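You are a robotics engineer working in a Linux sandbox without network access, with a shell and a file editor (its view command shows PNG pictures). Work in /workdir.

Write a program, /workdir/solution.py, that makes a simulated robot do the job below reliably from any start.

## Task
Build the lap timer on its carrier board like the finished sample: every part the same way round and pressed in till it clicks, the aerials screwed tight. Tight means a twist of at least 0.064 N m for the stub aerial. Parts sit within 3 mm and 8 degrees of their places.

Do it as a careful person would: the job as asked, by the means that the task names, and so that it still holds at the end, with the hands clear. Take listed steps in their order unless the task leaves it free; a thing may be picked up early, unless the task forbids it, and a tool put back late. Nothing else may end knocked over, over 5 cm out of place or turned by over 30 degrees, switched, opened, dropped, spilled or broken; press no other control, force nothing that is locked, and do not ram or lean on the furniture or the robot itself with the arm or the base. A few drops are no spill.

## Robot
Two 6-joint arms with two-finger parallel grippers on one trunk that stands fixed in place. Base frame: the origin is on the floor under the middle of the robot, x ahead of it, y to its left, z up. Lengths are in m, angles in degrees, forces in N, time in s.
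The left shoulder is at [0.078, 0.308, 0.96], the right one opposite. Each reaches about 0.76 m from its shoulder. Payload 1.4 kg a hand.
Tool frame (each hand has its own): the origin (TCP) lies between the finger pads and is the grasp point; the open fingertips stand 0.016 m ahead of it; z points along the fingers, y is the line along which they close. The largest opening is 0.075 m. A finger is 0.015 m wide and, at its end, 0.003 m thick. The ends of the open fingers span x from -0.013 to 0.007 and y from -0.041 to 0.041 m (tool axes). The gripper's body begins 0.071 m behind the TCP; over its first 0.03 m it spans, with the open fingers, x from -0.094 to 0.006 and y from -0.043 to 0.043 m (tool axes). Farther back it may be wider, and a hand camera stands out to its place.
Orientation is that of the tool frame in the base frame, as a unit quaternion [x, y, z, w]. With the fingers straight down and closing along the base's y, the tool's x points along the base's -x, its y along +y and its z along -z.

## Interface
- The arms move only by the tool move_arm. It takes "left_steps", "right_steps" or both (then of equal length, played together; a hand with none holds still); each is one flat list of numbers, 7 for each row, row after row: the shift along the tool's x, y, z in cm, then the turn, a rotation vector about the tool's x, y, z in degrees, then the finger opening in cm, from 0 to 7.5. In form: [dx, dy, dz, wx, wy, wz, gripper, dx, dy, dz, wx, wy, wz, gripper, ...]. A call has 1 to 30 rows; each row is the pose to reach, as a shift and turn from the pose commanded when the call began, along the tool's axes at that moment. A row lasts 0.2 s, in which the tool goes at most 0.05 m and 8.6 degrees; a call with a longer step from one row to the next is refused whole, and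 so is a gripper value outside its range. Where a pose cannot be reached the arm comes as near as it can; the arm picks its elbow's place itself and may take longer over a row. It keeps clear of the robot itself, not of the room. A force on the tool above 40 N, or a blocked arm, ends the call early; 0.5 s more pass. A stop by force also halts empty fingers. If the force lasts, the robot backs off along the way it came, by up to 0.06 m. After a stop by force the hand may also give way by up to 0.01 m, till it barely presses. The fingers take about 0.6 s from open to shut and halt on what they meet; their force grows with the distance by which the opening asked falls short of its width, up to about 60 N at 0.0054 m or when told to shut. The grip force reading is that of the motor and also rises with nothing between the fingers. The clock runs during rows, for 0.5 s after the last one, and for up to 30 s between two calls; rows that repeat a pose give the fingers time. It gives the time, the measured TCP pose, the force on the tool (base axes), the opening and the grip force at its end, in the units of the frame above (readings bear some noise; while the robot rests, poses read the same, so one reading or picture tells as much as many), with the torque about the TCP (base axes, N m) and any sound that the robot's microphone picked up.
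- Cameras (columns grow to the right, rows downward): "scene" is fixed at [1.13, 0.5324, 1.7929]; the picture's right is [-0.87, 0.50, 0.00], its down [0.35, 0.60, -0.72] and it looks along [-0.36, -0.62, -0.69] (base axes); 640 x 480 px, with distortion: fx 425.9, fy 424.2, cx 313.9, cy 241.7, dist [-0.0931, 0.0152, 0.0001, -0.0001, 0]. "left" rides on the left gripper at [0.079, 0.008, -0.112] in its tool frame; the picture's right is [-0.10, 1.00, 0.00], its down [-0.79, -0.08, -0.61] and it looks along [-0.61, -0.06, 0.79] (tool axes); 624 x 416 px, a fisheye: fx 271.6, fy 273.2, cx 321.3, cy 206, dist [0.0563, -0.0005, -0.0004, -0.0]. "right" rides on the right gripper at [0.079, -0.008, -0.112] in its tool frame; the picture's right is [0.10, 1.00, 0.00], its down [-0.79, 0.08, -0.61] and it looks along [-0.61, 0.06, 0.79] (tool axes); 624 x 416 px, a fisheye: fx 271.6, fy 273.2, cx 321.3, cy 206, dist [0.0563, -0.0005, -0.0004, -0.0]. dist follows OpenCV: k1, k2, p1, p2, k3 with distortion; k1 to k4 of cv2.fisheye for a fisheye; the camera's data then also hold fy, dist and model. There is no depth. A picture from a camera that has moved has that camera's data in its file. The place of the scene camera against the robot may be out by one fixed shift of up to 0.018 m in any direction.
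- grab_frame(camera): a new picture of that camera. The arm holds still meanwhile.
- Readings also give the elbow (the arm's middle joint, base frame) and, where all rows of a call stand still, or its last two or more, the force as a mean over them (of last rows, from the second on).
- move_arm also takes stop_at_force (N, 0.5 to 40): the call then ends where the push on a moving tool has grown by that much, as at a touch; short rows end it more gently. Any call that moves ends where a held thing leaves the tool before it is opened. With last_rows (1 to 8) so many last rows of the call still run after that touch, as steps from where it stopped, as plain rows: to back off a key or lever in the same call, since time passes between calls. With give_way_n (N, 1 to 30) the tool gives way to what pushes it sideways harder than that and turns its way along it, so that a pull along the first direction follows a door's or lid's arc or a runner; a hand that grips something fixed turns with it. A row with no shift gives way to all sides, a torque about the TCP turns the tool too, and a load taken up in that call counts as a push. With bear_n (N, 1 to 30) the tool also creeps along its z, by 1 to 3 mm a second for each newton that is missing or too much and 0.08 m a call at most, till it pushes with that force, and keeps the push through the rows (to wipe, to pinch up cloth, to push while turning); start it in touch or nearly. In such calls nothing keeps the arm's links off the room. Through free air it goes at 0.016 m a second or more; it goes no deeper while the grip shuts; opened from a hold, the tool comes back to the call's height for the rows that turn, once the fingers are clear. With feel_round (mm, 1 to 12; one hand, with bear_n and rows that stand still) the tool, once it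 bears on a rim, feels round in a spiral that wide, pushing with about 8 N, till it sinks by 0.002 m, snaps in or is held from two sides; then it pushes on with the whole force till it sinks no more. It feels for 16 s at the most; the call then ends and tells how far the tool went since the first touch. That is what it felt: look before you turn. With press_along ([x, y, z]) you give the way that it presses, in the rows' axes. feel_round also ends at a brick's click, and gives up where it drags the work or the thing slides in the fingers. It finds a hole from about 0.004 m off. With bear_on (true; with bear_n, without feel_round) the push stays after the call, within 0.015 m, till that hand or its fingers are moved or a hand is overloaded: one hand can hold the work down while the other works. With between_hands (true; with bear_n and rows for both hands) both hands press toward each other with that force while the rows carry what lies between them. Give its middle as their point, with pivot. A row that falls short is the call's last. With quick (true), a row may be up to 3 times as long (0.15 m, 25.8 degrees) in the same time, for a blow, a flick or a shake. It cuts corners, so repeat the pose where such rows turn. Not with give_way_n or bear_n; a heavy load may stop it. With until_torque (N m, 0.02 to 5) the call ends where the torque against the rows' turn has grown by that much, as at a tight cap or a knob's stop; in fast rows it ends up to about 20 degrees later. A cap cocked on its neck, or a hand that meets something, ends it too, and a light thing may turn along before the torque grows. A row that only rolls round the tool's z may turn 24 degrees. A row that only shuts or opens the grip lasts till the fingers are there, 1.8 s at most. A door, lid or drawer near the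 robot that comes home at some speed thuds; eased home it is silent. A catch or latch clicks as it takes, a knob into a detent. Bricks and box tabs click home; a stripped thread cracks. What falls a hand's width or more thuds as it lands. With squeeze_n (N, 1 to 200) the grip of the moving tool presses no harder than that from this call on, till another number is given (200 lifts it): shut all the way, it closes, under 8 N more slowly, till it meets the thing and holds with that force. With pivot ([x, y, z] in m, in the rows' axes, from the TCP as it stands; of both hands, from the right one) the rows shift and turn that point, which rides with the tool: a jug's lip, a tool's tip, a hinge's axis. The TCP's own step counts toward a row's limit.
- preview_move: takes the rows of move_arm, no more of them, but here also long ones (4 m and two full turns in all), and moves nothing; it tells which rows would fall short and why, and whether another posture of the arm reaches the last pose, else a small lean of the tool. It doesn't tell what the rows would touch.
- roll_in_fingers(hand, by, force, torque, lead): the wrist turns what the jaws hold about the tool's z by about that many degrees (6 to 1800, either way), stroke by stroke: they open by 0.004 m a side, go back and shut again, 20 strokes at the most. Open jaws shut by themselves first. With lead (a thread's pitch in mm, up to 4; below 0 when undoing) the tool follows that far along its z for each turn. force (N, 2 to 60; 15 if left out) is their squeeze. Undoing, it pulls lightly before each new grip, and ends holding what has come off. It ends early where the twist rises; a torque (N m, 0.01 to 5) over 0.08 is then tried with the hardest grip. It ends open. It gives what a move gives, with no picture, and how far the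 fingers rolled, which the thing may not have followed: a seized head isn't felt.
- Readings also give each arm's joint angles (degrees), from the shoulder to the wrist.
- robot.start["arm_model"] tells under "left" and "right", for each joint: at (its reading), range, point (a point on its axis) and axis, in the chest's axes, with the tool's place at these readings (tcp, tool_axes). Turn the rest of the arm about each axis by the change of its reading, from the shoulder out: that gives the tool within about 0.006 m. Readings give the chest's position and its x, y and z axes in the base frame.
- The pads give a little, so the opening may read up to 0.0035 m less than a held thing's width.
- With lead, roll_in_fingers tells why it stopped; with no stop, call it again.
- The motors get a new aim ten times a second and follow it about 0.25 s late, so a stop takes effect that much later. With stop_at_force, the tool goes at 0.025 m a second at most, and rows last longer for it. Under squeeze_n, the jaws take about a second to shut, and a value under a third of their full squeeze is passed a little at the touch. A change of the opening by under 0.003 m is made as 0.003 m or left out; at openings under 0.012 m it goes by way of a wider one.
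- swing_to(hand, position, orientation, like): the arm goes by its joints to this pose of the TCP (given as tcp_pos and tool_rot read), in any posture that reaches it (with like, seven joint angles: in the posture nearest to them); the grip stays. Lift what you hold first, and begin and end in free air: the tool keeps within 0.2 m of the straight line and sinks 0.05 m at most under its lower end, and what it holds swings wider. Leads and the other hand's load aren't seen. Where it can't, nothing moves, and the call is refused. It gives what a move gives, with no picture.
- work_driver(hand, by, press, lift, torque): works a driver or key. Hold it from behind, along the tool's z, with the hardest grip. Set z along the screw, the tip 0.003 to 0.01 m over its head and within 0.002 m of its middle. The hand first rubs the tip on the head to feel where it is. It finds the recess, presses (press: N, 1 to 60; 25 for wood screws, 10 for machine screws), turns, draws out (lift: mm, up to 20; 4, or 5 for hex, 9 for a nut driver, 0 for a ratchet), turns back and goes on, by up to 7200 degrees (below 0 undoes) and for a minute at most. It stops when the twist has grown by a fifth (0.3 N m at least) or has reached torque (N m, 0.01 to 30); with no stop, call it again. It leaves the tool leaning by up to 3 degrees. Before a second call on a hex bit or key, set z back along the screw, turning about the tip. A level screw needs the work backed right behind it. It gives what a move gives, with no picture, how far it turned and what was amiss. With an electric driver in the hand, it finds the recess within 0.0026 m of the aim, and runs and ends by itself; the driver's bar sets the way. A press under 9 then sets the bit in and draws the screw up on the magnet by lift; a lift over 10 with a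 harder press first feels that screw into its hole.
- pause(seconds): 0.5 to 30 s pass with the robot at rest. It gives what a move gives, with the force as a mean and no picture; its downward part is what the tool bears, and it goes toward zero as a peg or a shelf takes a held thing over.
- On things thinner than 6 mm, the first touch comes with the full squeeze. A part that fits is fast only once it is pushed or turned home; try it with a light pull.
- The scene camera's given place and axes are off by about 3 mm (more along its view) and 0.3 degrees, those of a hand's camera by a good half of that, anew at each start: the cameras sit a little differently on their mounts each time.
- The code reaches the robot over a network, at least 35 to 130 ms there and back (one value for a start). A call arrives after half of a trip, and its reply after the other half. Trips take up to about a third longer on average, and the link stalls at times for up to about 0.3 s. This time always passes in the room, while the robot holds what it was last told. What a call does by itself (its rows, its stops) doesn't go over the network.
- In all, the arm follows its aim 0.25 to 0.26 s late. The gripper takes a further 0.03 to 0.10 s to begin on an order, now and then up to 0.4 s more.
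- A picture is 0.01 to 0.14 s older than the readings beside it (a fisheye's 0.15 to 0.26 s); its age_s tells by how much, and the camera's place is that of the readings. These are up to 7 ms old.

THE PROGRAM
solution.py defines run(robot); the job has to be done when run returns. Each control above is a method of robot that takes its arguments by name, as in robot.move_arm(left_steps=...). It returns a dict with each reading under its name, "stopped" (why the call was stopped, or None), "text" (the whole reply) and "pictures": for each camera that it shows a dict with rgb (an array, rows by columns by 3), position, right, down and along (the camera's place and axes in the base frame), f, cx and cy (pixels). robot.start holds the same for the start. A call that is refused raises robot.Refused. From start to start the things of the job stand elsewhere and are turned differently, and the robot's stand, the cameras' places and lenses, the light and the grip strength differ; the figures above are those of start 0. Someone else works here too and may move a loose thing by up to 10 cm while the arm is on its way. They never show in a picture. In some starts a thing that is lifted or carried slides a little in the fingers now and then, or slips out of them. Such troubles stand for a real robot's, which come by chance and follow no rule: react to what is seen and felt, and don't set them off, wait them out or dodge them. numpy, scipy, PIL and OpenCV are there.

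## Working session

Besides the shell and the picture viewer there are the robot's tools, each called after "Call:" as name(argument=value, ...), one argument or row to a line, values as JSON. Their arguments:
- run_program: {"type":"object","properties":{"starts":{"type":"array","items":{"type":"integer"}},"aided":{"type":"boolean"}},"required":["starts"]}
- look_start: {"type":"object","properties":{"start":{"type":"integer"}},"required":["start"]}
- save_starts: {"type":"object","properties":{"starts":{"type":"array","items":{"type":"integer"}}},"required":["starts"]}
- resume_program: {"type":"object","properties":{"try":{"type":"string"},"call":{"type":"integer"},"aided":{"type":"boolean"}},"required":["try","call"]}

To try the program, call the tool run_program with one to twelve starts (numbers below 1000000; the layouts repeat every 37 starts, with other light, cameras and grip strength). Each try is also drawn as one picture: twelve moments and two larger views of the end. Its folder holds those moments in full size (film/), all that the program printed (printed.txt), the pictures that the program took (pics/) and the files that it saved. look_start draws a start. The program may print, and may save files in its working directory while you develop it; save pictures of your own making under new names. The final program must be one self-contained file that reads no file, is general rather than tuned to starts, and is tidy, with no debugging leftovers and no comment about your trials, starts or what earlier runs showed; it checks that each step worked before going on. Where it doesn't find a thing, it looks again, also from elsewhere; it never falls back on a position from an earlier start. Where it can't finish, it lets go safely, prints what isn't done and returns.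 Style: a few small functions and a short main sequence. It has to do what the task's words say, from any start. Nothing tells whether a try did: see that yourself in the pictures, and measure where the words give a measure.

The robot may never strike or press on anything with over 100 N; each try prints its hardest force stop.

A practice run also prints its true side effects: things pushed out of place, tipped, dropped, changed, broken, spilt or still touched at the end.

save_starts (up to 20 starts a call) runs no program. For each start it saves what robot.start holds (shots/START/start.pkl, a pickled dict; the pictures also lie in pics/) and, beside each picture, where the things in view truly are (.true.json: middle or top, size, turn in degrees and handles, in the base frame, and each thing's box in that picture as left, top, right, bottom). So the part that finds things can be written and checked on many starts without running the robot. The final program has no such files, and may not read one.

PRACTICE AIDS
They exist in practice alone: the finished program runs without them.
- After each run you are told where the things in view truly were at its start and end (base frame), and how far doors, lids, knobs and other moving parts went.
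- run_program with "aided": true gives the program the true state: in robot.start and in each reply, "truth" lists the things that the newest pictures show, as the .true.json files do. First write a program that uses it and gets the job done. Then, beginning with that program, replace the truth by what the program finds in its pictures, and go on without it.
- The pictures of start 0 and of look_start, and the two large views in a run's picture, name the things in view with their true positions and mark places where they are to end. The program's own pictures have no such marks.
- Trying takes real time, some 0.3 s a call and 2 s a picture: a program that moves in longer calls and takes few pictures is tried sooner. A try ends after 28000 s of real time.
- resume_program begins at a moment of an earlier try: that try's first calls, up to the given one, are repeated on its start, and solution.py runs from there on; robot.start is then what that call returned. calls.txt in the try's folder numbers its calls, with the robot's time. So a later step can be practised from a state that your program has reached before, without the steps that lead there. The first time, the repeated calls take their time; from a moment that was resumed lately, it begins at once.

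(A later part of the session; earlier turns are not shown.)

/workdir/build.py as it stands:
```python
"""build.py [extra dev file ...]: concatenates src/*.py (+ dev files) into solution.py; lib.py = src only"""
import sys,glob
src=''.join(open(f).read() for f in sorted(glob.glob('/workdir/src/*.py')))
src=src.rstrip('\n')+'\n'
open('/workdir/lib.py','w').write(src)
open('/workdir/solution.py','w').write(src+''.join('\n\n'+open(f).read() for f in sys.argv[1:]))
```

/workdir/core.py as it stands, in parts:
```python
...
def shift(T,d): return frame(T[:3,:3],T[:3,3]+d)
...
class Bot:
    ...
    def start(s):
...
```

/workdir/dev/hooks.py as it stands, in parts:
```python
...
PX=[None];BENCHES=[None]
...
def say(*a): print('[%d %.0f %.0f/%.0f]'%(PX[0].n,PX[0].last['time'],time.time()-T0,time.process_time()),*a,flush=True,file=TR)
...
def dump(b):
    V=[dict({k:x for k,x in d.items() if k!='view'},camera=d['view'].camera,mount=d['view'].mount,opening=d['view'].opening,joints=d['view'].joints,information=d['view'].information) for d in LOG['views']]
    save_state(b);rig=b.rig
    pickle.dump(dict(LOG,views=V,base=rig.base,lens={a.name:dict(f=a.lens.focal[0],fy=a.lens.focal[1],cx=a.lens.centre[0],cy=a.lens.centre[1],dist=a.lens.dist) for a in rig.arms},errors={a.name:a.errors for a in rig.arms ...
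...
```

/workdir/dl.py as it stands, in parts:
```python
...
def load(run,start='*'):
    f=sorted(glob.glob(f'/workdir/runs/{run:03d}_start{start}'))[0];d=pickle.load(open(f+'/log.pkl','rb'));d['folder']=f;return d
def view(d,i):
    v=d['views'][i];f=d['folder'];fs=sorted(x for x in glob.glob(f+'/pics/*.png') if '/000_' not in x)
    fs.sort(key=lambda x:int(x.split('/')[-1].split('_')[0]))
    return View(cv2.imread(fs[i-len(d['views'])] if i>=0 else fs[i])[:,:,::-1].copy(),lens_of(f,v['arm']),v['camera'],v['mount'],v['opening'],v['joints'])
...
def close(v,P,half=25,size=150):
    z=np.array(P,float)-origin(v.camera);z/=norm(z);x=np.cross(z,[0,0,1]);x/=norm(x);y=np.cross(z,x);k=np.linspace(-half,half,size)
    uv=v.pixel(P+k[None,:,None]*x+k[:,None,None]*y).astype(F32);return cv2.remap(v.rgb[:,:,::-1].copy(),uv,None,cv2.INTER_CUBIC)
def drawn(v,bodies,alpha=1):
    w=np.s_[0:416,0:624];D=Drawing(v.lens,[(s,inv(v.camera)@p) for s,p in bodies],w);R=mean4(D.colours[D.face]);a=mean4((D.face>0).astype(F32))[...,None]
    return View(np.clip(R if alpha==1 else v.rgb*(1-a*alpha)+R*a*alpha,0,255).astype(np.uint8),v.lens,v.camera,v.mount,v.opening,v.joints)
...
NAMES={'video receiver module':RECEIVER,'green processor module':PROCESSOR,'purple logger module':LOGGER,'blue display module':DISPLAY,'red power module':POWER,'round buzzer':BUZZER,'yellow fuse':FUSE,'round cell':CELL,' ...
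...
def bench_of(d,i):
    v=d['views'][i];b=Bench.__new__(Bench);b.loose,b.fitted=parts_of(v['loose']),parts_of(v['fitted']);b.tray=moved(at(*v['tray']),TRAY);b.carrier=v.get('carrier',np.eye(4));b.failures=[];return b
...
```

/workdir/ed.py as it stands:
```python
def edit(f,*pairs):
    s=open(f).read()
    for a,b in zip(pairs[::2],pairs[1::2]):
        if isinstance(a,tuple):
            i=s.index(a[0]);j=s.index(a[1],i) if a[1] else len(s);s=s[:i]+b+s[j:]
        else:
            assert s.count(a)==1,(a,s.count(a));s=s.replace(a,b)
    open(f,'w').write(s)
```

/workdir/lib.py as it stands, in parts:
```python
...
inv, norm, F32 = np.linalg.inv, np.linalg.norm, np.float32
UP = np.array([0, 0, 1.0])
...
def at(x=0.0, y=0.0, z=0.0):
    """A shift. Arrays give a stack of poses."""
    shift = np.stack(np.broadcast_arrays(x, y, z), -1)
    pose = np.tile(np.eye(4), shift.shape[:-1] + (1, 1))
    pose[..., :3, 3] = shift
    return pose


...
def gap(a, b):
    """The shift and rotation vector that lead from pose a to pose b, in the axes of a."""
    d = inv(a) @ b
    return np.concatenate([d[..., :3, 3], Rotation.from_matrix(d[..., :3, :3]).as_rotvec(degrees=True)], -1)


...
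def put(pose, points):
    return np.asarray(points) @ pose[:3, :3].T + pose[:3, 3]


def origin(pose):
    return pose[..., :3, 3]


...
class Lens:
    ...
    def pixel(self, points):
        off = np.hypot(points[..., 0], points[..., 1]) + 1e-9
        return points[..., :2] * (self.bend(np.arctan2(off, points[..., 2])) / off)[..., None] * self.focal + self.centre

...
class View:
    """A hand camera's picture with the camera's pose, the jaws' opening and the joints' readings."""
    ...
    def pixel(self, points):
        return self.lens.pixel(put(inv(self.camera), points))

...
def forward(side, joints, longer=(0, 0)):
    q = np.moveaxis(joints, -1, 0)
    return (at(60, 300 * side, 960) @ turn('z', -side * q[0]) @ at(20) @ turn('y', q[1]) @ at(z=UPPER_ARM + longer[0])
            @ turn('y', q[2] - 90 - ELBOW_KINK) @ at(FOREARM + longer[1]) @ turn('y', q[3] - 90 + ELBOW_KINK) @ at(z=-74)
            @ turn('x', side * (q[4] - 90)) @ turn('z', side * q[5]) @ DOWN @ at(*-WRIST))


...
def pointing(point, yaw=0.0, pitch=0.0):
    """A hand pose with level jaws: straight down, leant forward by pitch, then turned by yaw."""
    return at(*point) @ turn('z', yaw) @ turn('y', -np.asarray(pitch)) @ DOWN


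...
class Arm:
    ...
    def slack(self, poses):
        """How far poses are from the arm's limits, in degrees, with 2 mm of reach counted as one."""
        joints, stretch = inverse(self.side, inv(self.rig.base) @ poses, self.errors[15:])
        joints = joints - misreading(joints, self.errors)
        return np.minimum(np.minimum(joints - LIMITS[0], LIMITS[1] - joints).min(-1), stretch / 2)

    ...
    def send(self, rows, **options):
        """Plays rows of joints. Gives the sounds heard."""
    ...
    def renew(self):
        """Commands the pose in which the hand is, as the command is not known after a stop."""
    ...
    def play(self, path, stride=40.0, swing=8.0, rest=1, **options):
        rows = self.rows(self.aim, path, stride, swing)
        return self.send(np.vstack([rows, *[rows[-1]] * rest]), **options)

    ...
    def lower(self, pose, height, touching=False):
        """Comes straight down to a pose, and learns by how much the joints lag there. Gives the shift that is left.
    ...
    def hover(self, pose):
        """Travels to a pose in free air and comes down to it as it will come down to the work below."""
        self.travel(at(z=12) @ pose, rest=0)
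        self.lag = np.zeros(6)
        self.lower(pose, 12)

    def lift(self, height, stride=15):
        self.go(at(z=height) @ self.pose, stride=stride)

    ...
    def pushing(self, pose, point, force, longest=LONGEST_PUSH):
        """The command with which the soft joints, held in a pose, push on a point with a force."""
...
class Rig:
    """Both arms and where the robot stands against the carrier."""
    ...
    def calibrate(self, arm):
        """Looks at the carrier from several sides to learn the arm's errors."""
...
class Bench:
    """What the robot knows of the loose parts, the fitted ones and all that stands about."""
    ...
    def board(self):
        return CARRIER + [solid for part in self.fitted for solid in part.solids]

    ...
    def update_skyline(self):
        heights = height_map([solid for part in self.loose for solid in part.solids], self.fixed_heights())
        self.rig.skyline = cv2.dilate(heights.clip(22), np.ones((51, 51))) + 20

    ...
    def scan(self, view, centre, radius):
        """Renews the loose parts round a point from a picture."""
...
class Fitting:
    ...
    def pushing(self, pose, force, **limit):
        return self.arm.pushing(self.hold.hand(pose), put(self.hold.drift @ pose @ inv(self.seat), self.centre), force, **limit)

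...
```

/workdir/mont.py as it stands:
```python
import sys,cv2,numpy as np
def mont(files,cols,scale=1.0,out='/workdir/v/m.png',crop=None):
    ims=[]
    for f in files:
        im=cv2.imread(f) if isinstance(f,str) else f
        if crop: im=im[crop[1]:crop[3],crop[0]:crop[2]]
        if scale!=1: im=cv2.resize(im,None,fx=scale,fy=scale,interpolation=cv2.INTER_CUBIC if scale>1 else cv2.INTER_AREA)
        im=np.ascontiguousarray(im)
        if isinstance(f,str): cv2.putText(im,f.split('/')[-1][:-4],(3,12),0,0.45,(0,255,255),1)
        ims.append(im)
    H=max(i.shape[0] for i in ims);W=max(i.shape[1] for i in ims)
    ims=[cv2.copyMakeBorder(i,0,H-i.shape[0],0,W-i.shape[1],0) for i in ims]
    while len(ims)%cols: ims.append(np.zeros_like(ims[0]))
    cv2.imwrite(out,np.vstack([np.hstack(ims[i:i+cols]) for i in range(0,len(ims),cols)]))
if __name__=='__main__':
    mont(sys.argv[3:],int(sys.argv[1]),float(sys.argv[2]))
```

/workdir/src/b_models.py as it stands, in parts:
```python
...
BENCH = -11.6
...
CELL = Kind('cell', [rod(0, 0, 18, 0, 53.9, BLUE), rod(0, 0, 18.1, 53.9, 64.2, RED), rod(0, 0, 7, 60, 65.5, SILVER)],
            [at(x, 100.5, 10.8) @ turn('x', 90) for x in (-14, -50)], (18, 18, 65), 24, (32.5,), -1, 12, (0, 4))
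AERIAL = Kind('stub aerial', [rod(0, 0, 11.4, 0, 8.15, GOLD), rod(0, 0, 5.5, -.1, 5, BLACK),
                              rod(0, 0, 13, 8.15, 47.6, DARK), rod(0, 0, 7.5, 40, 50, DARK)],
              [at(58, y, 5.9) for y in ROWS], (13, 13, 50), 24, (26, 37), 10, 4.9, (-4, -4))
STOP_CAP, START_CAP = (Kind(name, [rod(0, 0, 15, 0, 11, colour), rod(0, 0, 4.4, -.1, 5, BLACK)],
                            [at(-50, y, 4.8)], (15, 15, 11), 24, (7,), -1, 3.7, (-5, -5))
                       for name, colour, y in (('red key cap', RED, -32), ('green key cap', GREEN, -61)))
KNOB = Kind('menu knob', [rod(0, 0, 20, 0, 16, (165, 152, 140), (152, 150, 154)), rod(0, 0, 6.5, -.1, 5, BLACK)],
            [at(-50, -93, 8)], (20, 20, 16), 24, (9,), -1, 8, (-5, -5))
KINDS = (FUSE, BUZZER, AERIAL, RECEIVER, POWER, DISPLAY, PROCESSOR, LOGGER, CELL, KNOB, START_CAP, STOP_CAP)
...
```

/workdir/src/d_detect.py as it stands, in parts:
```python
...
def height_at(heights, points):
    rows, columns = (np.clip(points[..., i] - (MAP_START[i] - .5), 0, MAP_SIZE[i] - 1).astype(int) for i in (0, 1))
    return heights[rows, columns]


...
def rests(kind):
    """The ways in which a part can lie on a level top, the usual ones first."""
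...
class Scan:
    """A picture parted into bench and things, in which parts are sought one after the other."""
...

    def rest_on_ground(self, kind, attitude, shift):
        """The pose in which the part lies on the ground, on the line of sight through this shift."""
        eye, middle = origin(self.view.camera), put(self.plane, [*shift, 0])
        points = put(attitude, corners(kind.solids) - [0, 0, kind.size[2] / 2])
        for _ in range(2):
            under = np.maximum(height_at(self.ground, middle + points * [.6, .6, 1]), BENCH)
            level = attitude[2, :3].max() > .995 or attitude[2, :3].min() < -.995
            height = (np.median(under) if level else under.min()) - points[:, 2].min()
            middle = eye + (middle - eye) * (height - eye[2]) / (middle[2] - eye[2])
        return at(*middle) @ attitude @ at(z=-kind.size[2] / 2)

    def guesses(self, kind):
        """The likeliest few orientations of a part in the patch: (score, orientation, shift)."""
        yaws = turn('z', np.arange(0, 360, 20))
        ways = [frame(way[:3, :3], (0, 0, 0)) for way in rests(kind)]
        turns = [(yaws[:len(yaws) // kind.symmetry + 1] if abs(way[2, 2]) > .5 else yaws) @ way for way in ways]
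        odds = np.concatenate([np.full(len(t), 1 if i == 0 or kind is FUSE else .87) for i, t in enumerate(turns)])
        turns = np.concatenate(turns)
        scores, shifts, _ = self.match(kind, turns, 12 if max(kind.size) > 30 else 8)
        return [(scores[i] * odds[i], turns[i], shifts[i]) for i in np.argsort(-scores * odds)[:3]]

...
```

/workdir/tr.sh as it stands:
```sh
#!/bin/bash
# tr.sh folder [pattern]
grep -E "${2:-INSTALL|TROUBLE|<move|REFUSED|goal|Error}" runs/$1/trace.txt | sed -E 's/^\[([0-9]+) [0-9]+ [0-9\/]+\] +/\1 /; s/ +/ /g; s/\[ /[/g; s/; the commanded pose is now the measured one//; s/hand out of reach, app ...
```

```bash
cd /workdir; sed -n '/goal SEAT/,$p' runs/025_start14/trace.txt | head -42 | sed -E 's/^\[([0-9]+) ([0-9]+) [0-9\/]+\] +/\1 \2s /; s/ +/ /g; s/\[ /[/g; s/raw \[[^]]*\] //' | grep -v locate | cut -c1-150; sed -n '76,82p;92,98p' runs/025_start14/calls.txt | cut -c1-250
```

```text
66 116s goal SEAT [58. 54. 0.] p54 y0 l-0 slack 15
68 124s lower 12 0 [1.9 1.5 1.6] lag [-1.6 6. -15. 10.5 0.9 0.8] F [-2.6 0.9 -0.7]
69 124s AT [-0.8 2.7 10.5 -5.8 5.2 -0.4] slip [-0.9 0.1 -0.5 -0. 1.1 0. ] m0.83 
70 127s lower 8 1 [-0.8 0.2 -1.2] lag [-1.6 6. -15. 10.5 0.9 0.8] F [9.4 -3.2 -0.2]
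72 129s ON [-1.6 2.6 7.4 -5.8 5.3 0.3] slip [-2. 0. 0.5 -0. 1.7 0. ] m0.84 want z7.8
75 135s lower 8 1 [-0.9 -1.2 -2.8] lag [-1.6 6. -15. 10.5 0.9 0.8] F [-1.4 1.3 1.7]
77 144s HOOKED [1. 1.] [0. -0.] [0.2 -0.2 3.6 -0.4 -0. -0.3]
78 144s ON [1.8 -0.2 5.3 -0.4 -0.7 -0.1] slip [-2.1 -0.1 0.3 -0. 1.9 0. ] m0.77 want z56.8
79 148s <move_arm> {'stopped': 'stopped in row 6 (left hand): the arm was blocked; the commanded pose is now the measured one'}
80 148s FORCE 11 False [-10.2 4.3 0.4]
81 149s PUSH False [3.3 -0. 8.7 -0.2 -0.7 0.2]
85 154s lower 12 0 [0.7 0.6 0.3] lag [-1.2 0.8 -2.9 2.5 -1.8 -0.2] F [-0.4 0.6 0.4]
86 154s AT [-1.9 1.8 11.8 -6. -6.3 0.2] slip [-2.2 -0.1 0.3 -0.1 2.4 0.1] m0.68 
87 158s lower 8 1 [0.3 0.4 -0.5] lag [-1.2 0.8 -2.9 2.5 -1.8 -0.2] F [-0.3 -0.4 1.2]
89 160s ON [-1.5 2.5 6.3 -5.9 -5.5 0. ] slip [-2.6 -0.2 0.4 -0.2 2.3 0.2] m0.72 want z7.8
92 166s lower 8 1 [0. 0.1 -0.2] lag [-1.2 0.8 -2.9 2.5 -1.8 -0.2] F [-1.6 0.9 1.2]
93 171s <move_arm> {'stopped': 'stopped in row 20 (left hand): the arm was blocked; the commanded pose is now the measured one'}
94 172s HOOKED [-1. 1.] [0. -0.] [4.4 -0.8 8.5 -6.2 -7. 0.5]
95 172s ON [1.9 -0.8 7.6 -6.2 -6.9 0.9] slip [-2.6 -0.1 0.4 -0.2 2.3 0.3] m0.71 want z56.8
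96 176s <move_arm> {'stopped': 'stopped in row 11 (left hand): the arm was blocked; the commanded pose is now the measured one'}
97 177s FORCE 11 False [-3. 1.6 0.3]
98 178s PUSH False [1.1 0.5 7.9 -0.3 -0.1 0.3]
102 183s lower 12 0 [1. 0.6 2.1] lag [-0.9 -2. 1.2 -2.7 -1.1 -3.1] F [-1.2 0.7 0.2]
103 183s AT [-3.6 -2.4 10.6 5.9 -6.1 1. ] slip [-2.4 -0.2 0.4 -0.3 2.7 0.4] m0.68 
104 187s lower 8 1 [-0.6 -0.6 -1.4] lag [-0.9 -2. 1.2 -2.7 -1.1 -3.1] F [-0.9 1.1 0.8]
106 189s ON [-1.1 -1.8 7.4 6.3 -6.5 -0. ] slip [-2.5 -0.1 0.6 -0.3 3.3 0.4] m0.72 want z7.8
109 195s lower 8 1 [0.5 -0.3 -1.7] lag [-0.9 -2. 1.2 -2.7 -1.1 -3.1] F [-2.7 0.9 1.4]
110 200s <move_arm> {'stopped': 'stopped in row 20 (left hand): the arm was blocked; the commanded pose is now the measured one'}
111 201s HOOKED [-1. -1.] [2. -0.1] [7. 2.3 11.7 6. -7.3 0.4]
112 201s ON [6.8 2.1 11.7 5.9 -8.4 0.3] slip [-2.5 -0.2 0.5 -0.3 4.4 0.5] m0.70 want z56.8
113 206s <move_arm> {'stopped': 'stopped in row 11 (left hand): the arm was blocked; the commanded pose is now the measured one'}
114 207s FORCE 11 False [-7.8 2.9 1.2]
115 208s PUSH False [3.6 -0.1 6. -0. -1. 0.3]
76 139.4 s move_arm
77 143.8 s move_arm
78 143.8 s grab_frame
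79 147.6 s move_arm
80 148.4 s swing_to
81 149.2 s move_arm
82 150.0 s move_arm
92 165.6 s move_arm
93 170.8 s move_arm
94 171.6 s swing_to
95 171.7 s grab_frame
96 176.2 s move_arm
97 177.0 s swing_to
98 177.8 s move_arm
```

```bash
cd /workdir; export OMP_NUM_THREADS=1 OPENBLAS_NUM_THREADS=1; cat > dev/x4.py <<'E'
def which(robot):
    import glob
    for f in glob.glob('/workdir/shots/*/start.pkl'):
        if pickle.load(open(f,'rb'))['right_tcp_pos']==robot.start['right_tcp_pos']: return int(f.split('/')[-2])
    return 0
def main(robot):
    import re
    START=which(robot);b=Bench(Rig(robot));arm=b.rig.arms[1];b.rig.calibrate(arm);b.update_skyline()
    OPT={14:[{},dict(give_way_n=30)],10:[dict(until_torque=5),dict(quick=True)],7:[dict(stop_at_force=40),dict(bear_n=1)],0:[dict(steps=6),dict(bear_n=20)]}[START]
    point=np.array([-58.,67.,1.8])
    for opt in OPT:
        for pitch in (12,30,50):
            hand=pointing(point,-10,pitch)@at(z=-16);hand=at(z=2.5*np.sin(np.radians(pitch))*2)@hand
            if arm.slack(hand)<2: say('skip',pitch);continue
            arm.opening=0;arm.hover(at(z=8)@hand);arm.lower(hand,8,True);q0=arm.joints
            o=dict(opt);steps=o.pop('steps',1)
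            path=np.array([arm.pushing(hand,point,-F*UP,longest=260) for F in np.linspace(0,32 if 'bear_n' not in o or o['bear_n']==1 else 16,25)])
            if 'bear_n' in o:
                o['press_along']=(-forward(arm.side,arm.aim)[2,:3]).tolist()
            rows=np.vstack([path,path[-1],path[-1],path[-1]]);done=0
            for chunk in np.array_split(rows,steps):
                arm.send(chunk,**o)
                if arm.stopped: break
                done+=len(chunk)
            m=re.search(r'row (\d+)',str(arm.stopped));k=done+int(m.group(1))-1 if m else len(rows)-1
            g=gap(forward(arm.side,q0),forward(arm.side,rows[k]))
            say('TRY',opt,'p',pitch,str(arm.stopped)[:70],'F%.1f'%(min(k,24)/24*32),'dq',rows[k]-q0,'lag %.0f mm %.1f deg'%(norm(g[:3]),norm(g[3:])),'force',arm.force,'moved',arm.joints-q0)
            if 'bear_n' in o: say(PX[0].last['text'][:300]);arm.renew()
            arm.play(arm.joints,25,rest=0);arm.lift(20)
E
python build.py dev/hooks.py dev/x4.py
```

```text
(no output)
```

Call:
run_program(
  starts=[14,10,7,0],
)

```text
start 14: the program ran to its end; ended at 74 s after 39 calls; force stops 0; side effects: none; picture: runs/026_start14/film.png
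truly, at the start (base frame, m): video receiver module middle [0.487, -0.195, 0.768], turned -165.0 degrees; video receiver module middle [0.709, -0.101, 0.768], turned 142.0 degrees; video receiver module middle [0.534, 0.058, 0.768], turned 101.0 degrees; video receiver module middle [0.496, 0.108, 0.768], turned 56.0 degrees; green processor module middle [0.484, -0.057, 0.768], turned -175.0 degrees; purple logger module middle [0.56, -0.266, 0.773], turned 50.0 degrees; blue display module middle [0.487, -0.293, 0.767], turned -86.0 degrees; red power module middle [0.655, -0.17, 0.768], turned -67.0 degrees; round buzzer middle [0.51, -0.421, 0.769], turned -25.0 degrees; yellow fuse middle [0.543, -0.49, 0.766], turned -159.0 degrees; round cell middle [0.551, 0.23, 0.779], turned -170.0 degrees; round cell middle [0.584, 0.362, 0.779], turned -91.0 degrees; stub aerial middle [0.669, 0.296, 0.776], turned -33.0 degrees; stub aerial middle [0.529, 0.188, 0.766], turned -103.0 degrees; stub aerial middle [0.546, 0.12, 0.766], turned 103.0 degrees; stub aerial middle [0.536, -0.028, 0.766], turned -132.0 degrees
truly, at the end (base frame, m): video receiver module middle [0.487, -0.195, 0.768], turned -165.0 degrees; video receiver module middle [0.709, -0.101, 0.768], turned 142.0 degrees; video receiver module middle [0.534, 0.058, 0.768], turned 101.0 degrees; video receiver module middle [0.496, 0.108, 0.768], turned 56.0 degrees; green processor module middle [0.484, -0.057, 0.768], turned -175.0 degrees; purple logger module middle [0.56, -0.266, 0.773], turned 50.0 degrees; blue display module middle [0.487, -0.293, 0.767], turned -86.0 degrees; red power module middle [0.655, -0.17, 0.768], turned -67.0 degrees; round buzzer middle [0.51, -0.421, 0.769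], turned -25.0 degrees; yellow fuse middle [0.543, -0.49, 0.766], turned -159.0 degrees; round cell middle [0.551, 0.23, 0.779], turned -170.0 degrees; round cell middle [0.584, 0.362, 0.779], turned -91.0 degrees; stub aerial middle [0.669, 0.296, 0.776], turned -33.0 degrees; stub aerial middle [0.529, 0.188, 0.766], turned -103.0 degrees; stub aerial middle [0.546, 0.12, 0.766], turned 103.0 degrees; stub aerial middle [0.536, -0.028, 0.766], turned -132.0 degrees

start 10: the program ran to its end; ended at 74 s after 39 calls; force stops 0; side effects: none; picture: runs/026_start10/film.png
truly, at the start (base frame, m): video receiver module middle [0.49, -0.184, 0.774], turned -95.0 degrees; video receiver module middle [0.437, -0.24, 0.768], turned -76.0 degrees; video receiver module middle [0.662, -0.144, 0.768], turned -48.0 degrees; video receiver module middle [0.464, -0.094, 0.768], turned -99.0 degrees; green processor module middle [0.572, -0.197, 0.774], turned -12.0 degrees; purple logger module middle [0.496, -0.029, 0.767], turned -104.0 degrees; blue display module middle [0.565, -0.344, 0.773], turned -91.0 degrees; red power module middle [0.518, -0.487, 0.768], turned -68.0 degrees; round buzzer middle [0.434, -0.321, 0.769], turned -119.0 degrees; yellow fuse middle [0.492, -0.296, 0.772], turned -72.0 degrees; round cell middle [0.621, 0.308, 0.779], turned 98.0 degrees; round cell middle [0.535, 0.318, 0.779], turned 38.0 degrees; stub aerial middle [0.631, 0.21, 0.776], turned 15.0 degrees; stub aerial middle [0.505, 0.074, 0.766], turned -59.0 degrees; stub aerial middle [0.443, 0.301, 0.766], turned -92.0 degrees; stub aerial middle [0.47, 0.059, 0.766], turned -101.0 degrees
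truly, at the end (base frame, m): video receiver module middle [0.49, -0.184, 0.774], turned -95.0 degrees; video receiver module middle [0.437, -0.24, 0.768], turned -76.0 degrees; video receiver module middle [0.662, -0.144, 0.768], turned -48.0 degrees; video receiver module middle [0.464, -0.094, 0.768], turned -99.0 degrees; green processor module middle [0.572, -0.197, 0.774], turned -12.0 degrees; purple logger module middle [0.496, -0.029, 0.767], turned -104.0 degrees; blue display module middle [0.565, -0.344, 0.773], turned -91.0 degrees; red power module middle [0.518, -0.487, 0.768], turned -68.0 degrees; round buzzer middle [0.434, -0.321, 0.769], turned -119.0 degrees; yellow fuse middle [0.492, -0.296, 0.772], turned -72.0 degrees; round cell middle [0.621, 0.308, 0.779], turned 98.0 degrees; round cell middle [0.535, 0.318, 0.779], turned 38.0 degrees; stub aerial middle [0.631, 0.21, 0.776], turned 15.0 degrees; stub aerial middle [0.505, 0.074, 0.766], turned -59.0 degrees; stub aerial middle [0.443, 0.301, 0.766], turned -92.0 degrees; stub aerial middle [0.47, 0.059, 0.766], turned -101.0 degrees

start 7: the program ran to its end; ended at 119 s after 55 calls; force stops 1, the hardest at 40 N; side effects: none; picture: runs/026_start7/film.png
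truly, at the start (base frame, m): video receiver module middle [0.465, -0.043, 0.768], turned 30.0 degrees; video receiver module middle [0.436, -0.217, 0.768], turned 35.0 degrees; video receiver module middle [0.459, -0.095, 0.768], turned -64.0 degrees; video receiver module middle [0.633, -0.115, 0.768], turned 168.0 degrees; green processor module middle [0.557, -0.236, 0.774], turned -94.0 degrees; purple logger module middle [0.488, 0.053, 0.767], turned -180.0 degrees; blue display module middle [0.502, -0.415, 0.767], turned 79.0 degrees; red power module middle [0.437, -0.268, 0.768], turned -1.0 degrees; round buzzer middle [0.439, -0.327, 0.769], turned 166.0 degrees; yellow fuse middle [0.487, -0.224, 0.772], turned 56.0 degrees; round cell middle [0.553, 0.208, 0.779], turned -161.0 degrees; round cell middle [0.59, 0.367, 0.779], turned 122.0 degrees; stub aerial middle [0.436, 0.35, 0.766], turned 137.0 degrees; stub aerial middle [0.438, 0.204, 0.766], turned -78.0 degrees; stub aerial middle [0.565, 0.277, 0.776], turned -20.0 degrees; stub aerial middle [0.486, 0.318, 0.776], turned -98.0 degrees
truly, at the end (base frame, m): video receiver module middle [0.465, -0.043, 0.768], turned 30.0 degrees; video receiver module middle [0.436, -0.217, 0.768], turned 35.0 degrees; video receiver module middle [0.459, -0.095, 0.768], turned -64.0 degrees; video receiver module middle [0.633, -0.115, 0.768], turned 168.0 degrees; green processor module middle [0.557, -0.236, 0.774], turned -94.0 degrees; purple logger module middle [0.488, 0.053, 0.767], turned -180.0 degrees; blue display module middle [0.502, -0.415, 0.767], turned 79.0 degrees; red power module middle [0.437, -0.268, 0.768], turned -1.0 degrees; round buzzer middle [0.439, -0.327, 0.769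], turned 166.0 degrees; yellow fuse middle [0.487, -0.224, 0.772], turned 56.0 degrees; round cell middle [0.553, 0.208, 0.779], turned -161.0 degrees; round cell middle [0.59, 0.367, 0.779], turned 122.0 degrees; stub aerial middle [0.436, 0.35, 0.766], turned 137.0 degrees; stub aerial middle [0.438, 0.204, 0.766], turned -78.0 degrees; stub aerial middle [0.565, 0.277, 0.776], turned -20.0 degrees; stub aerial middle [0.486, 0.318, 0.776], turned -98.0 degrees

start 0: the program ran to its end; ended at 110 s after 63 calls; force stops 0; side effects: none; picture: runs/026_start0/film.png
truly, at the start (base frame, m): video receiver module middle [0.507, -0.145, 0.771], turned 28.0 degrees; video receiver module middle [0.426, 0.006, 0.768], turned -177.0 degrees; video receiver module middle [0.583, -0.153, 0.768], turned 126.0 degrees; video receiver module middle [0.465, -0.397, 0.774], turned 52.0 degrees; green processor module middle [0.55, -0.213, 0.768], turned -11.0 degrees; purple logger module middle [0.461, -0.184, 0.773], turned -2.0 degrees; blue display module middle [0.434, -0.229, 0.773], turned -92.0 degrees; red power module middle [0.416, -0.044, 0.768], turned -1.0 degrees; round buzzer middle [0.464, -0.509, 0.769], turned 47.0 degrees; yellow fuse middle [0.45, -0.455, 0.766], turned 82.0 degrees; round cell middle [0.521, 0.313, 0.779], turned 47.0 degrees; round cell middle [0.46, 0.175, 0.779], turned -179.0 degrees; stub aerial middle [0.588, 0.158, 0.776], turned 50.0 degrees; stub aerial middle [0.381, 0.19, 0.766], turned -131.0 degrees; stub aerial middle [0.521, 0.12, 0.766], turned -91.0 degrees; stub aerial middle [0.438, 0.123, 0.766], turned -144.0 degrees
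truly, at the end (base frame, m): video receiver module middle [0.507, -0.145, 0.771], turned 28.0 degrees; video receiver module middle [0.426, 0.006, 0.768], turned -177.0 degrees; video receiver module middle [0.583, -0.153, 0.768], turned 126.0 degrees; video receiver module middle [0.465, -0.397, 0.774], turned 52.0 degrees; green processor module middle [0.55, -0.213, 0.768], turned -11.0 degrees; purple logger module middle [0.461, -0.184, 0.773], turned -2.0 degrees; blue display module middle [0.434, -0.229, 0.773], turned -92.0 degrees; red power module middle [0.416, -0.044, 0.768], turned -1.0 degrees; round buzzer middle [0.464, -0.509, 0.769], turned 47.0 degrees; yellow fuse middle [0.45, -0.455, 0.766], turned 82.0 degrees; round cell middle [0.521, 0.313, 0.779], turned 47.0 degrees; round cell middle [0.46, 0.175, 0.779], turned -179.0 degrees; stub aerial middle [0.588, 0.158, 0.776], turned 50.0 degrees; stub aerial middle [0.381, 0.19, 0.766], turned -131.0 degrees; stub aerial middle [0.521, 0.12, 0.766], turned -91.0 degrees; stub aerial middle [0.438, 0.123, 0.766], turned -144.0 degrees
```

```bash
cd /workdir; for s in 14 10 7 0; do echo == $s; ./tr.sh 026_start$s "TRY|skip|Error|REFUSED" 230 | sed 's/stopped in //; s/(left hand): the//; s/; the commanded[^F]*//'; done; ./tr.sh 026_start0 "sank|press|went|creep" 400 | head -3
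```

```text
== 14
11 skip 12
16 TRY {} p 30 row 26  arm was blocked (hand on something F32.0 dq [0. 12.6 7. 16.5 -1.3 0. ] lag 211 mm 36.2 deg force [3.9 -2. -1.2] moved [0.2 0.3 -0.6 0.8 0.3 0.1]
23 TRY {} p 50 row 25  arm was blocked (hand on something F32.0 dq [-0. 11.3 7.2 27.6 -2.4 -0.1] lag 257 mm 46.2 deg force [-0.6 0. 1. ] moved [-0.1 -0.4 1.1 -2.4 0.5 0.2]
25 skip 12
30 TRY {'give_way_n': 30} p 30 row 26  arm was blocked (hand on something F32.0 dq [0.1 12.4 7.3 16.1 -1.3 -0.2] lag 210 mm 35.8 deg force [-2.4 0.5 -0.2] moved [0.1 -0.2 0.6 -0.8 0.4 -0.1]
37 TRY {'give_way_n': 30} p 50 row 25  arm was blocked (hand on something F32.0 dq [0.1 11.4 7.4 27.5 -2.4 0. ] lag 259 mm 46.3 deg force [-4.1 0.9 0.8] moved [-0.3 0.1 1. -2.3 0.6 -0.1]
== 10
11 skip 12
16 TRY {'until_torque': 5} p 30 row 25  arm was blocked (hand on something F32.0 dq [0. 12.2 7.2 15.4 -2.4 0. ] lag 198 mm 35.0 deg force [-1.1 2. 0.4] moved [0.2 0.1 -0.1 0.3 0.7 -0.1]
23 TRY {'until_torque': 5} p 50 row 25  arm was blocked (hand on something F32.0 dq [0. 11.8 7.7 28.2 -4.4 -0. ] lag 258 mm 47.8 deg force [-1.9 1.4 -0.5] moved [0.2 -0. 1. -2.8 0.8 0.6]
25 skip 12
30 TRY {'quick': True} p 30 row 25  arm was blocked (hand on something F32.0 dq [-0.1 12.4 7.3 15.4 -2.9 -0.3] lag 200 mm 35.3 deg force [-3.4 1.9 -0.7] moved [0. 0.3 -0. 0.4 0. -0.4]
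37 TRY {'quick': True} p 50 row 25  arm was blocked (hand on something F32.0 dq [0.2 12. 7.6 28. -3.9 -0.2] lag 259 mm 47.8 deg force [-0.2 -0.5 -1. ] moved [0.1 0.4 0.7 -2.8 1.1 0.1]
== 7
16 TRY {'stop_at_force': 40} p 12 row 28  arm was blocked (hand on something F32.0 dq [-0.2 11.7 5.4 1.9 -0.3 -0.4] lag 139 mm 19.0 deg force [8. -4.1 -0.2] moved [-0.2 -0.2 0.6 -0.5 -0.1 -0.4]
23 TRY {'stop_at_force': 40} p 30 row 28  arm was blocked (hand on something F32.0 dq [0. 11.4 6.9 15.7 -1.5 -0. ] lag 193 mm 34.1 deg force [0.5 -0.7 -1.3] moved [-0.1 -0. 0.5 -0.8 0.5 0.1]
30 TRY {'stop_at_force': 40} p 50 row 27  arm was blocked (hand on something F32.0 dq [-0.2 11.2 7.3 29. -3.5 0. ] lag 257 mm 47.7 deg force [4.7 -2.1 -3.5] moved [-0.2 0.1 0.9 -2.3 0.1 -0.1]
36 TRY {'bear_n': 1} p 12 False F32.0 dq [-0.1 11.8 5.2 2.2 -0.2 -0.3] lag 139 mm 19.2 deg force [1.3 -1.2 10. ] moved [-0.1 5. -9. 8.5 0.1 -0.2]
44 TRY {'bear_n': 1} p 30 row 25  force on the tool passed its limit F32.0 dq [-0.1 11.5 6.5 16.1 -1.8 -0.3] lag 192 mm 34.2 deg force [0.6 -0.2 0.1] moved [-0.4 1.8 -3.3 8.5 -1. -0.1]
52 TRY {'bear_n': 1} p 50 row 28  arm was blocked (hand on something F32.0 dq [-0. 10.8 7.3 29.7 -3.3 -0.1] lag 256 mm 47.9 deg force [-0.3 -0.3 -1.5] moved [-0.5 -0.3 -6.9 19.9 -1.5 0.6]
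== 0
20 TRY {'steps': 6} p 12 False F32.0 dq [0.1 10.6 5.7 1.4 0.4 0.1] lag 129 mm 17.7 deg force [1.8 -1. 27.7] moved [-0. 1. 0.8 -0.6 -0.1 0.1]
31 TRY {'steps': 6} p 30 row 4  arm was blocked (hand on something o F30.7 dq [-0. 10.2 6.5 14.1 -3. -0.1] lag 177 mm 31.0 deg force [-4.3 3.6 -1.8] moved [0.1 -0.1 0.5 -1.5 0.2 -0. ]
40 TRY {'steps': 6} p 50 row 5  arm was blocked (hand on something o F18.7 dq [0. 6.4 4.1 17.1 -3.4 0.2] lag 151 mm 27.7 deg force [-2. 1.4 -1.4] moved [-0. -0.2 0.1 -1.8 0.7 -0.2]
46 TRY {'bear_n': 20} p 12 False F32.0 dq [0.1 5.4 2.6 0.9 0.3 -0.3] lag 66 mm 9.0 deg force [-3.7 1.5 23.7] moved [-0.1 1.4 -1.2 0.6 -0.2 -0.5]
53 TRY {'bear_n': 20} p 30 False F32.0 dq [-0. 5.5 3.3 7.6 -1.7 -0.1] lag 97 mm 16.4 deg force [-3.1 0.7 23.6] moved [0.2 1.2 -0.8 0.8 0.3 -0.5]
60 TRY {'bear_n': 20} p 50 False F32.0 dq [-0. 5.4 3.7 14.5 -2.8 0.1] lag 131 mm 23.7 deg force [-10.4 0.7 26.4] moved [1.5 3.3 -0.7 -3.5 -1.1 0.4]
```

```bash
cd /workdir; export OMP_NUM_THREADS=1 OPENBLAS_NUM_THREADS=1; for s in 3 10; do grep -B2 "cost inf" runs/025_start$s/trace.txt | cut -c1-330; done; cat > t1.py <<'E'
from dl import *
ims=[]
for s,key in ((6,'cost inf'),(3,'cost inf'),(10,'cost inf')):
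    d=load(25,s);L=open(d['folder']+'/trace.txt').read().split('\n')
    for i,l in enumerate(L):
        if key in l:
            import re
            n=int(re.search(r'scan v(\d+)',L[i-1]).group(1));v=view(d,n);im=v.rgb[40:300,130:500,::-1].copy();cv2.putText(im,f'{s}.{n}',(3,12),0,.45,(0,255,255),1);ims.append(im)
mont(ims,2,1.4)
E
python t1.py
```

```text
[80 140 331/33] INSTALL video receiver [ 30. -27.   0.]
[82 148 351/38]  scan v29 [ -21.3 -181.8    1.9] ['video receiver [ -15.5 -186.5   -4.1] yaw -20 tilt 0 q0.52', 'video receiver [  28.2 -160.5   -4.1] yaw 59 tilt 0 q0.55']
[82 148 353/40]  take video receiver [ -15.5 -186.5   -4.1] yaw -20 tilt 0 q0.52 right p-0 y-20 l0 cost inf
--
[143 260 571/57] INSTALL cell [-50.  100.5  10.8]
[145 262 578/60]  scan v46 [ 17.  161.9   7.3] ['cell [ 18.2 162.7   1.6] yaw 40 tilt 98 q0.84']
[145 262 578/60]  take cell [ 18.2 162.7   1.6] yaw 40 tilt 98 q0.84 right p80 y40 l6 cost inf
[193 380 755/101] INSTALL cell [-50.  100.5  10.8]
[196 396 773/102]  scan v54 [-60.1 317.3  -2.7] []
[196 396 773/102]  take cell [ 28.3 307.5  -2.7] yaw 97 tilt 90 q0.90 right p90 y97 l0 cost inf
```

View /workdir/v/m.png

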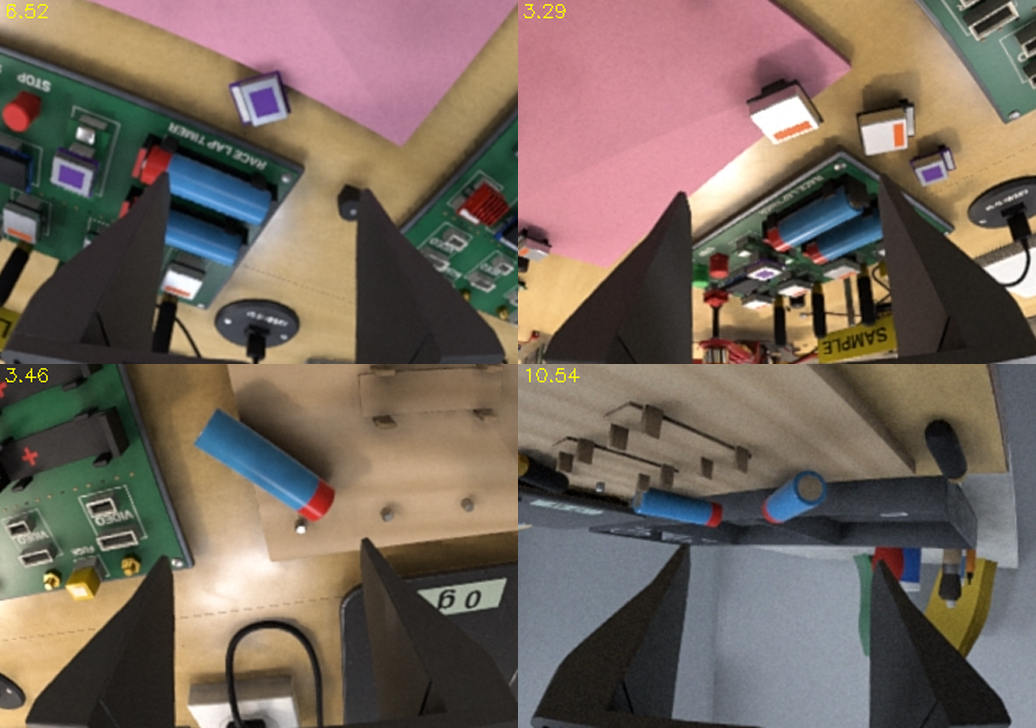

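```bash
cd /workdir; cat ev.py; ls runs | awk -F_ '{print $1}' | uniq -c | tr '\n' ' '; for s in 3 5 10; do echo; echo == $s; grep -E "^\[40 .*\]     (menu|green|red|fuse|buzzer)" runs/025_start$s/trace.txt | cut -d']' -f2- | cut -c4-90; done
```

```text
from dl import *
from multiprocessing import Pool
G=height_map([TABLE,MAT,TRAY[0]]);K={k.name:k for k in KINDS}
TB={1:(501.4,-.2),2:(451.5,-51),5:(503,149),14:(652,49.6),21:(551,.3),34:(604.7,-52.5)}
def one(x):
    st,i,cam,mount,_=x;d=load(21,st);v=view(d,i);v.camera=cam;S=Scan(v,TRAY,G);c=centre_of(v);P=S.parts(KINDS,c,140)
    T=[(NAMES[t['name']],np.multiply(t['centre'],1e3)-[*TB[st],767.6],t) for t in d['views'][i]['truth'] if t['name'] in NAMES]
    out=[];used=set()
    for k,m,t in T:
        q=[p for p in P if norm(p.middle-m)<16];px=v.pixel(m+np.array([[a,b,0] for a in(-14,14) for b in(-14,14)])).astype(int)
        vis=(px>=0).all() and (px<[624,416]).all() and v.clear[px[:,1],px[:,0]].all()
        q.sort(key=lambda p:norm(p.middle-m))
        if q:
            p=q[0];used.add(p);tilt=np.degrees(np.arccos(np.clip(p.pose[2,2],-1,1)))
            if p.kind is not k: r='kind:'+p.kind.name
            elif k is not CELL and min(abs(tilt-t['tilt']),abs(180-tilt-t['tilt']) if t['tilt']==90 else 999)>25: r=f"tilt {tilt:.0f} vs {t['tilt']}"
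            elif k.symmetry==1 and t['tilt']<45 and abs((np.degrees(np.arctan2(p.pose[1,0],p.pose[0,0]))-t['yaw']-90+180)%360-180)>15: r='yaw'
            else: r='ok'
            out.append((st,i,k.name,r,vis,p.quality,close(v,m,35,110),close(drawn(v,[(p.kind.solids,p.pose)]),m,35,110) if r!='ok' else None))
        elif vis and norm((m-c)[:2])<120: out.append((st,i,k.name,'miss',vis,0,close(v,m,35,110),close(View(np.uint8(np.dstack([S.thing*255]*3)),v.lens,v.camera,v.mount,v.opening,v.joints),m,35,110)))
    for p in P:
        if p not in used and not(p.kind in(STOP_CAP,START_CAP,KNOB,AERIAL) and len(d['views'][i]['truth'])>=16 and p.quality>.5): out.append((st,i,p.kind.name,'extra',True,p.quality,close(v,p.middle,35,110),close(drawn(v,[(p.kind.solids,p.pose)]),p.middle,35,110)))
    return out
if __name__=='__main__':
    R=sum(Pool(2).map(one,pickle.load(open('survey.pkl','rb')),1),[]);ims=[]
    for k in KINDS:
        q=[r[5] for r in R if r[2]==k.name and r[3]=='ok' and r[4]];print(k.name[:8],len(q),np.percentile(q,[0,10,50]) if q else '',end='; ')
    for r in R:
        if r[3]!='ok':
            im=np.vstack(r[6:8]);cv2.putText(im,f'{r[0]}.{r[1]} {r[2][:7]}',(1,10),0,.38,(255,0,0),1);cv2.putText(im,f'{r[3][:12]} {r[5]:.2f}',(1,120),0,.38,(0,0,255),1);ims.append(im)
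    print(len(ims));mont(ims[:52],13)
      1 003       1 004       1 005       1 006       1 007       1 008       1 009       1 010       1 011       1 012       1 013       1 014       2 015       1 016       1 017       1 018       1 019       1 020       6 021       4 022       9 023       1 024      12 025       4 026       1 fake1       1 fake3 
== 3
  green key cap [-143.7  311.1   -4.3] yaw 7 tilt 16 q0.75
  red key cap [-120.5   46.6   -6. ] yaw -3 tilt 0 q0.76
  menu knob [-133.5  -60.3   -2.6] yaw 29 tilt 6 q0.67
  buzzer [ -88.7 -462.9   -2.5] yaw 77 tilt 6 q0.64
  fuse [-115.1 -229.2    0.4] yaw 120 tilt 90 q0.51
  menu knob [  34.8 -184.4   -1.8] yaw 140 tilt 90 q0.41

== 5
  menu knob [ -0.  143.6  -3.5] yaw 0 tilt 0 q0.73
  green key cap [-150.8   63.9   -6. ] yaw -16 tilt 0 q0.68
  red key cap [-125.4   23.4   -6. ] yaw 16 tilt 0 q0.82
  fuse [ -82.2 -420.     0.4] yaw -9 tilt 90 q0.61
  buzzer [-109.  -103.2   -3.1] yaw 46 tilt 0 q0.43

== 10
  red key cap [-28.9 134.4  -6. ] yaw 0 tilt 0 q0.70
  menu knob [-165.3   32.4   -3.5] yaw -3 tilt 0 q0.65
  fuse [-109.1 -295.9    0.4] yaw -170 tilt 90 q0.54
  buzzer [-168.4 -320.6   -2.6] yaw 47 tilt 4 q0.75
```

```bash
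cd /workdir; export OMP_NUM_THREADS=1 OPENBLAS_NUM_THREADS=1; python - <<'E'
from ed import edit
edit('src/d_detect.py',
('''    def rest_on_ground(self, kind, attitude, shift):''','''    def guesses(self, kind):'''),
'''    def rest_on_ground(self, kind, attitude, shift):
        """The pose in which the part lies on the ground, on the line of sight through this shift.

        On the edge of the mat or the tray it lies on the higher level if that bears half of it.
        """
        eye, middle = origin(self.view.camera), put(self.plane, [*shift, 0])
        inside = put(attitude, (np.indices((6, 6, 6)).reshape(3, -1).T - 2.5) / 6 * kind.size)
        rise = min(rests(kind), key=lambda rest: norm(rest[2, :3] - attitude[2, :3]))[2] @ [0, 0, kind.size[2] / 2, 1]
        level = height_at(self.ground, middle + inside * 2).max()
        for _ in range(3):
            middle = eye + (middle - eye) * (max(level, BENCH) + rise - eye[2]) / (middle[2] - eye[2])
            pose = at(*middle) @ attitude @ at(z=-kind.size[2] / 2)
            level = np.sort(height_at(self.ground, middle + inside))[len(inside) * 3 // 5:].mean()
        return pose

''')
E
grep -n "def edit" -A14 ed.py; cat > ev.py <<'E'
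from dl import *
from multiprocessing import Pool
import re,sys
def jobs(runs):
    J=[]
    for r in runs:
        for f in sorted(glob.glob(f'/workdir/runs/{r:03d}_start*')):
            st=f.split('start')[-1]
            if not glob.glob(f+'/log.pkl'): continue
            S=[(int(m.group(1)),np.array(m.group(2).split(),float)) for m in re.finditer(r'scan v(\d+) \[([^\]]*)\]',open(f+'/trace.txt').read())]
            J.append((r,st,S))
    return J
def one(x):
    run,st,S=x;d=load(run,st);out=[];TB=np.round((-d['base'][:2,3])/50)*50+[1.5,0];seen=set()
    k=0
    for n,(i,c) in enumerate(S):
        if n<9: i=i-(4-n if n<5 else 8-n)
        rad=125 if n<9 else 60
        if not d['views'][i]['truth'] or (n<9 and 'close' in sys.argv) : continue
        v=view(d,i);b=bench_of(d,S[n][0] if n>=9 else min(S[8][0]+1,len(d['views'])-1));b.fitted=bench_of(d,i).fitted;b.loose=[];b.update_skyline=lambda:0
        b.scan(v,c,rad);P=b.loose;truth=d['views'][i]['truth']
        T=[(NAMES[t['name']],np.multiply(t['centre'],1e3)-[*TB,771.6],t) for t in truth if t['name'] in NAMES]
        T=[t for t in T if abs(t[1][0])>73 or abs(t[1][1])>113];used=set()
        for k,m,t in T:
            q=[p for p in P if norm((p.middle-m)[:2])<16];px=v.pixel(m+np.array([[a,b,0] for a in(-14,14) for b in(-14,14)])).astype(int)
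            vis=(px>=0).all() and (px<[624,416]).all() and v.clear[px[:,1],px[:,0]].all()
            q.sort(key=lambda p:norm(p.middle-m));tag=f'{run}/{st}'
            if q:
                p=q[0];used.add(p);tilt=np.degrees(np.arccos(np.clip(p.pose[2,2],-1,1)))
                if p.kind is not k: r='kind:'+p.kind.name
                elif k is not CELL and min(abs(tilt-t['tilt']),abs(180-tilt-t['tilt']) if t['tilt']==90 else 999)>25: r=f"tilt {tilt:.0f} vs {t['tilt']}"
                elif k.symmetry==1 and t['tilt']<45 and abs((np.degrees(np.arctan2(p.pose[1,0],p.pose[0,0]))-t['yaw']-90+180)%360-180)>15: r='yaw'
                elif abs(p.middle[2]-m[2])>3.2: r='z%.0f'%(p.middle[2]-m[2])
                else: r='ok'
                out.append((tag,i,k.name,r,vis,p.quality,close(v,m,35,96),close(drawn(v,[(p.kind.solids,p.pose)]),m,35,96),rad) if r!='ok' else (tag,i,k.name,r,vis,p.quality,0,0,rad))
            elif vis and norm((m-c)[:2])<rad-15:
                Sc=Scan(v,b.tray,b.board());out.append((tag,i,k.name,'miss',vis,0,close(v,m,35,96),close(View(np.uint8(np.dstack([Sc.thing*255]*3)),v.lens,v.camera,v.mount,v.opening,v.joints),m,35,96),rad))
        for p in P:
            if p not in used and not(p.kind in(STOP_CAP,START_CAP,KNOB,AERIAL) and len(truth)>=16 and p.quality>.5): out.append((tag,i,p.kind.name,'extra',True,p.quality,close(v,p.middle,35,96),close(drawn(v,[(p.kind.solids,p.pose)]),p.middle,35,96),rad))
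    return out
if __name__=='__main__':
    R=sum(Pool(2).map(one,jobs([int(a) for a in sys.argv[1:] if a.isdigit()]),1),[]);ims=[];pickle.dump(R,open('ev.pkl','wb'))
    for k in KINDS:
        q=[r[5] for r in R if r[2]==k.name and r[3]=='ok' and r[4]];print(k.name[:8],len(q),np.percentile(q,[0,10,50]) if q else '',end='; ')
    for r in sorted(R,key=lambda r:(r[3][:1],r[2])):
        if r[3]!='ok':
            im=np.vstack(r[6:8]);cv2.putText(im,f'{r[0][3:]}.{r[1]} {r[2][:7]}',(1,10),0,.36,(255,0,0),1);cv2.putText(im,f'{r[3][:11]} {r[5]:.2f}',(1,106),0,.36,(0,0,255),1);ims.append(im)
    print(len(ims));mont(ims[:70],14)
E
python build.py; time python ev.py 25
```

```text
1:def edit(f,*pairs):
2-    s=open(f).read()
3-    for a,b in zip(pairs[::2],pairs[1::2]):
4-        if isinstance(a,tuple):
5-            i=s.index(a[0]);j=s.index(a[1],i) if a[1] else len(s);s=s[:i]+b+s[j:]
6-        else:
7-            assert s.count(a)==1,(a,s.count(a));s=s.replace(a,b)
8-    open(f,'w').write(s)
fuse 35 [0.41 0.47 0.59]; buzzer 22 [0.42 0.47 0.57]; stub aer 100 [0.51 0.66 0.74]; video re 111 [0.37 0.51 0.67]; power mo 19 [0.6  0.63 0.7 ]; display 27 [0.4  0.64 0.72]; processo 33 [0.47 0.51 0.63]; logger 29 [0.6  0.64 0.7 ]; cell 56 [0.69 0.77 0.84]; menu kno 0 ; green ke 0 ; red key  0 ; 43
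real	2m59.867s
user	5m50.621s
sys	0m1.942s
```

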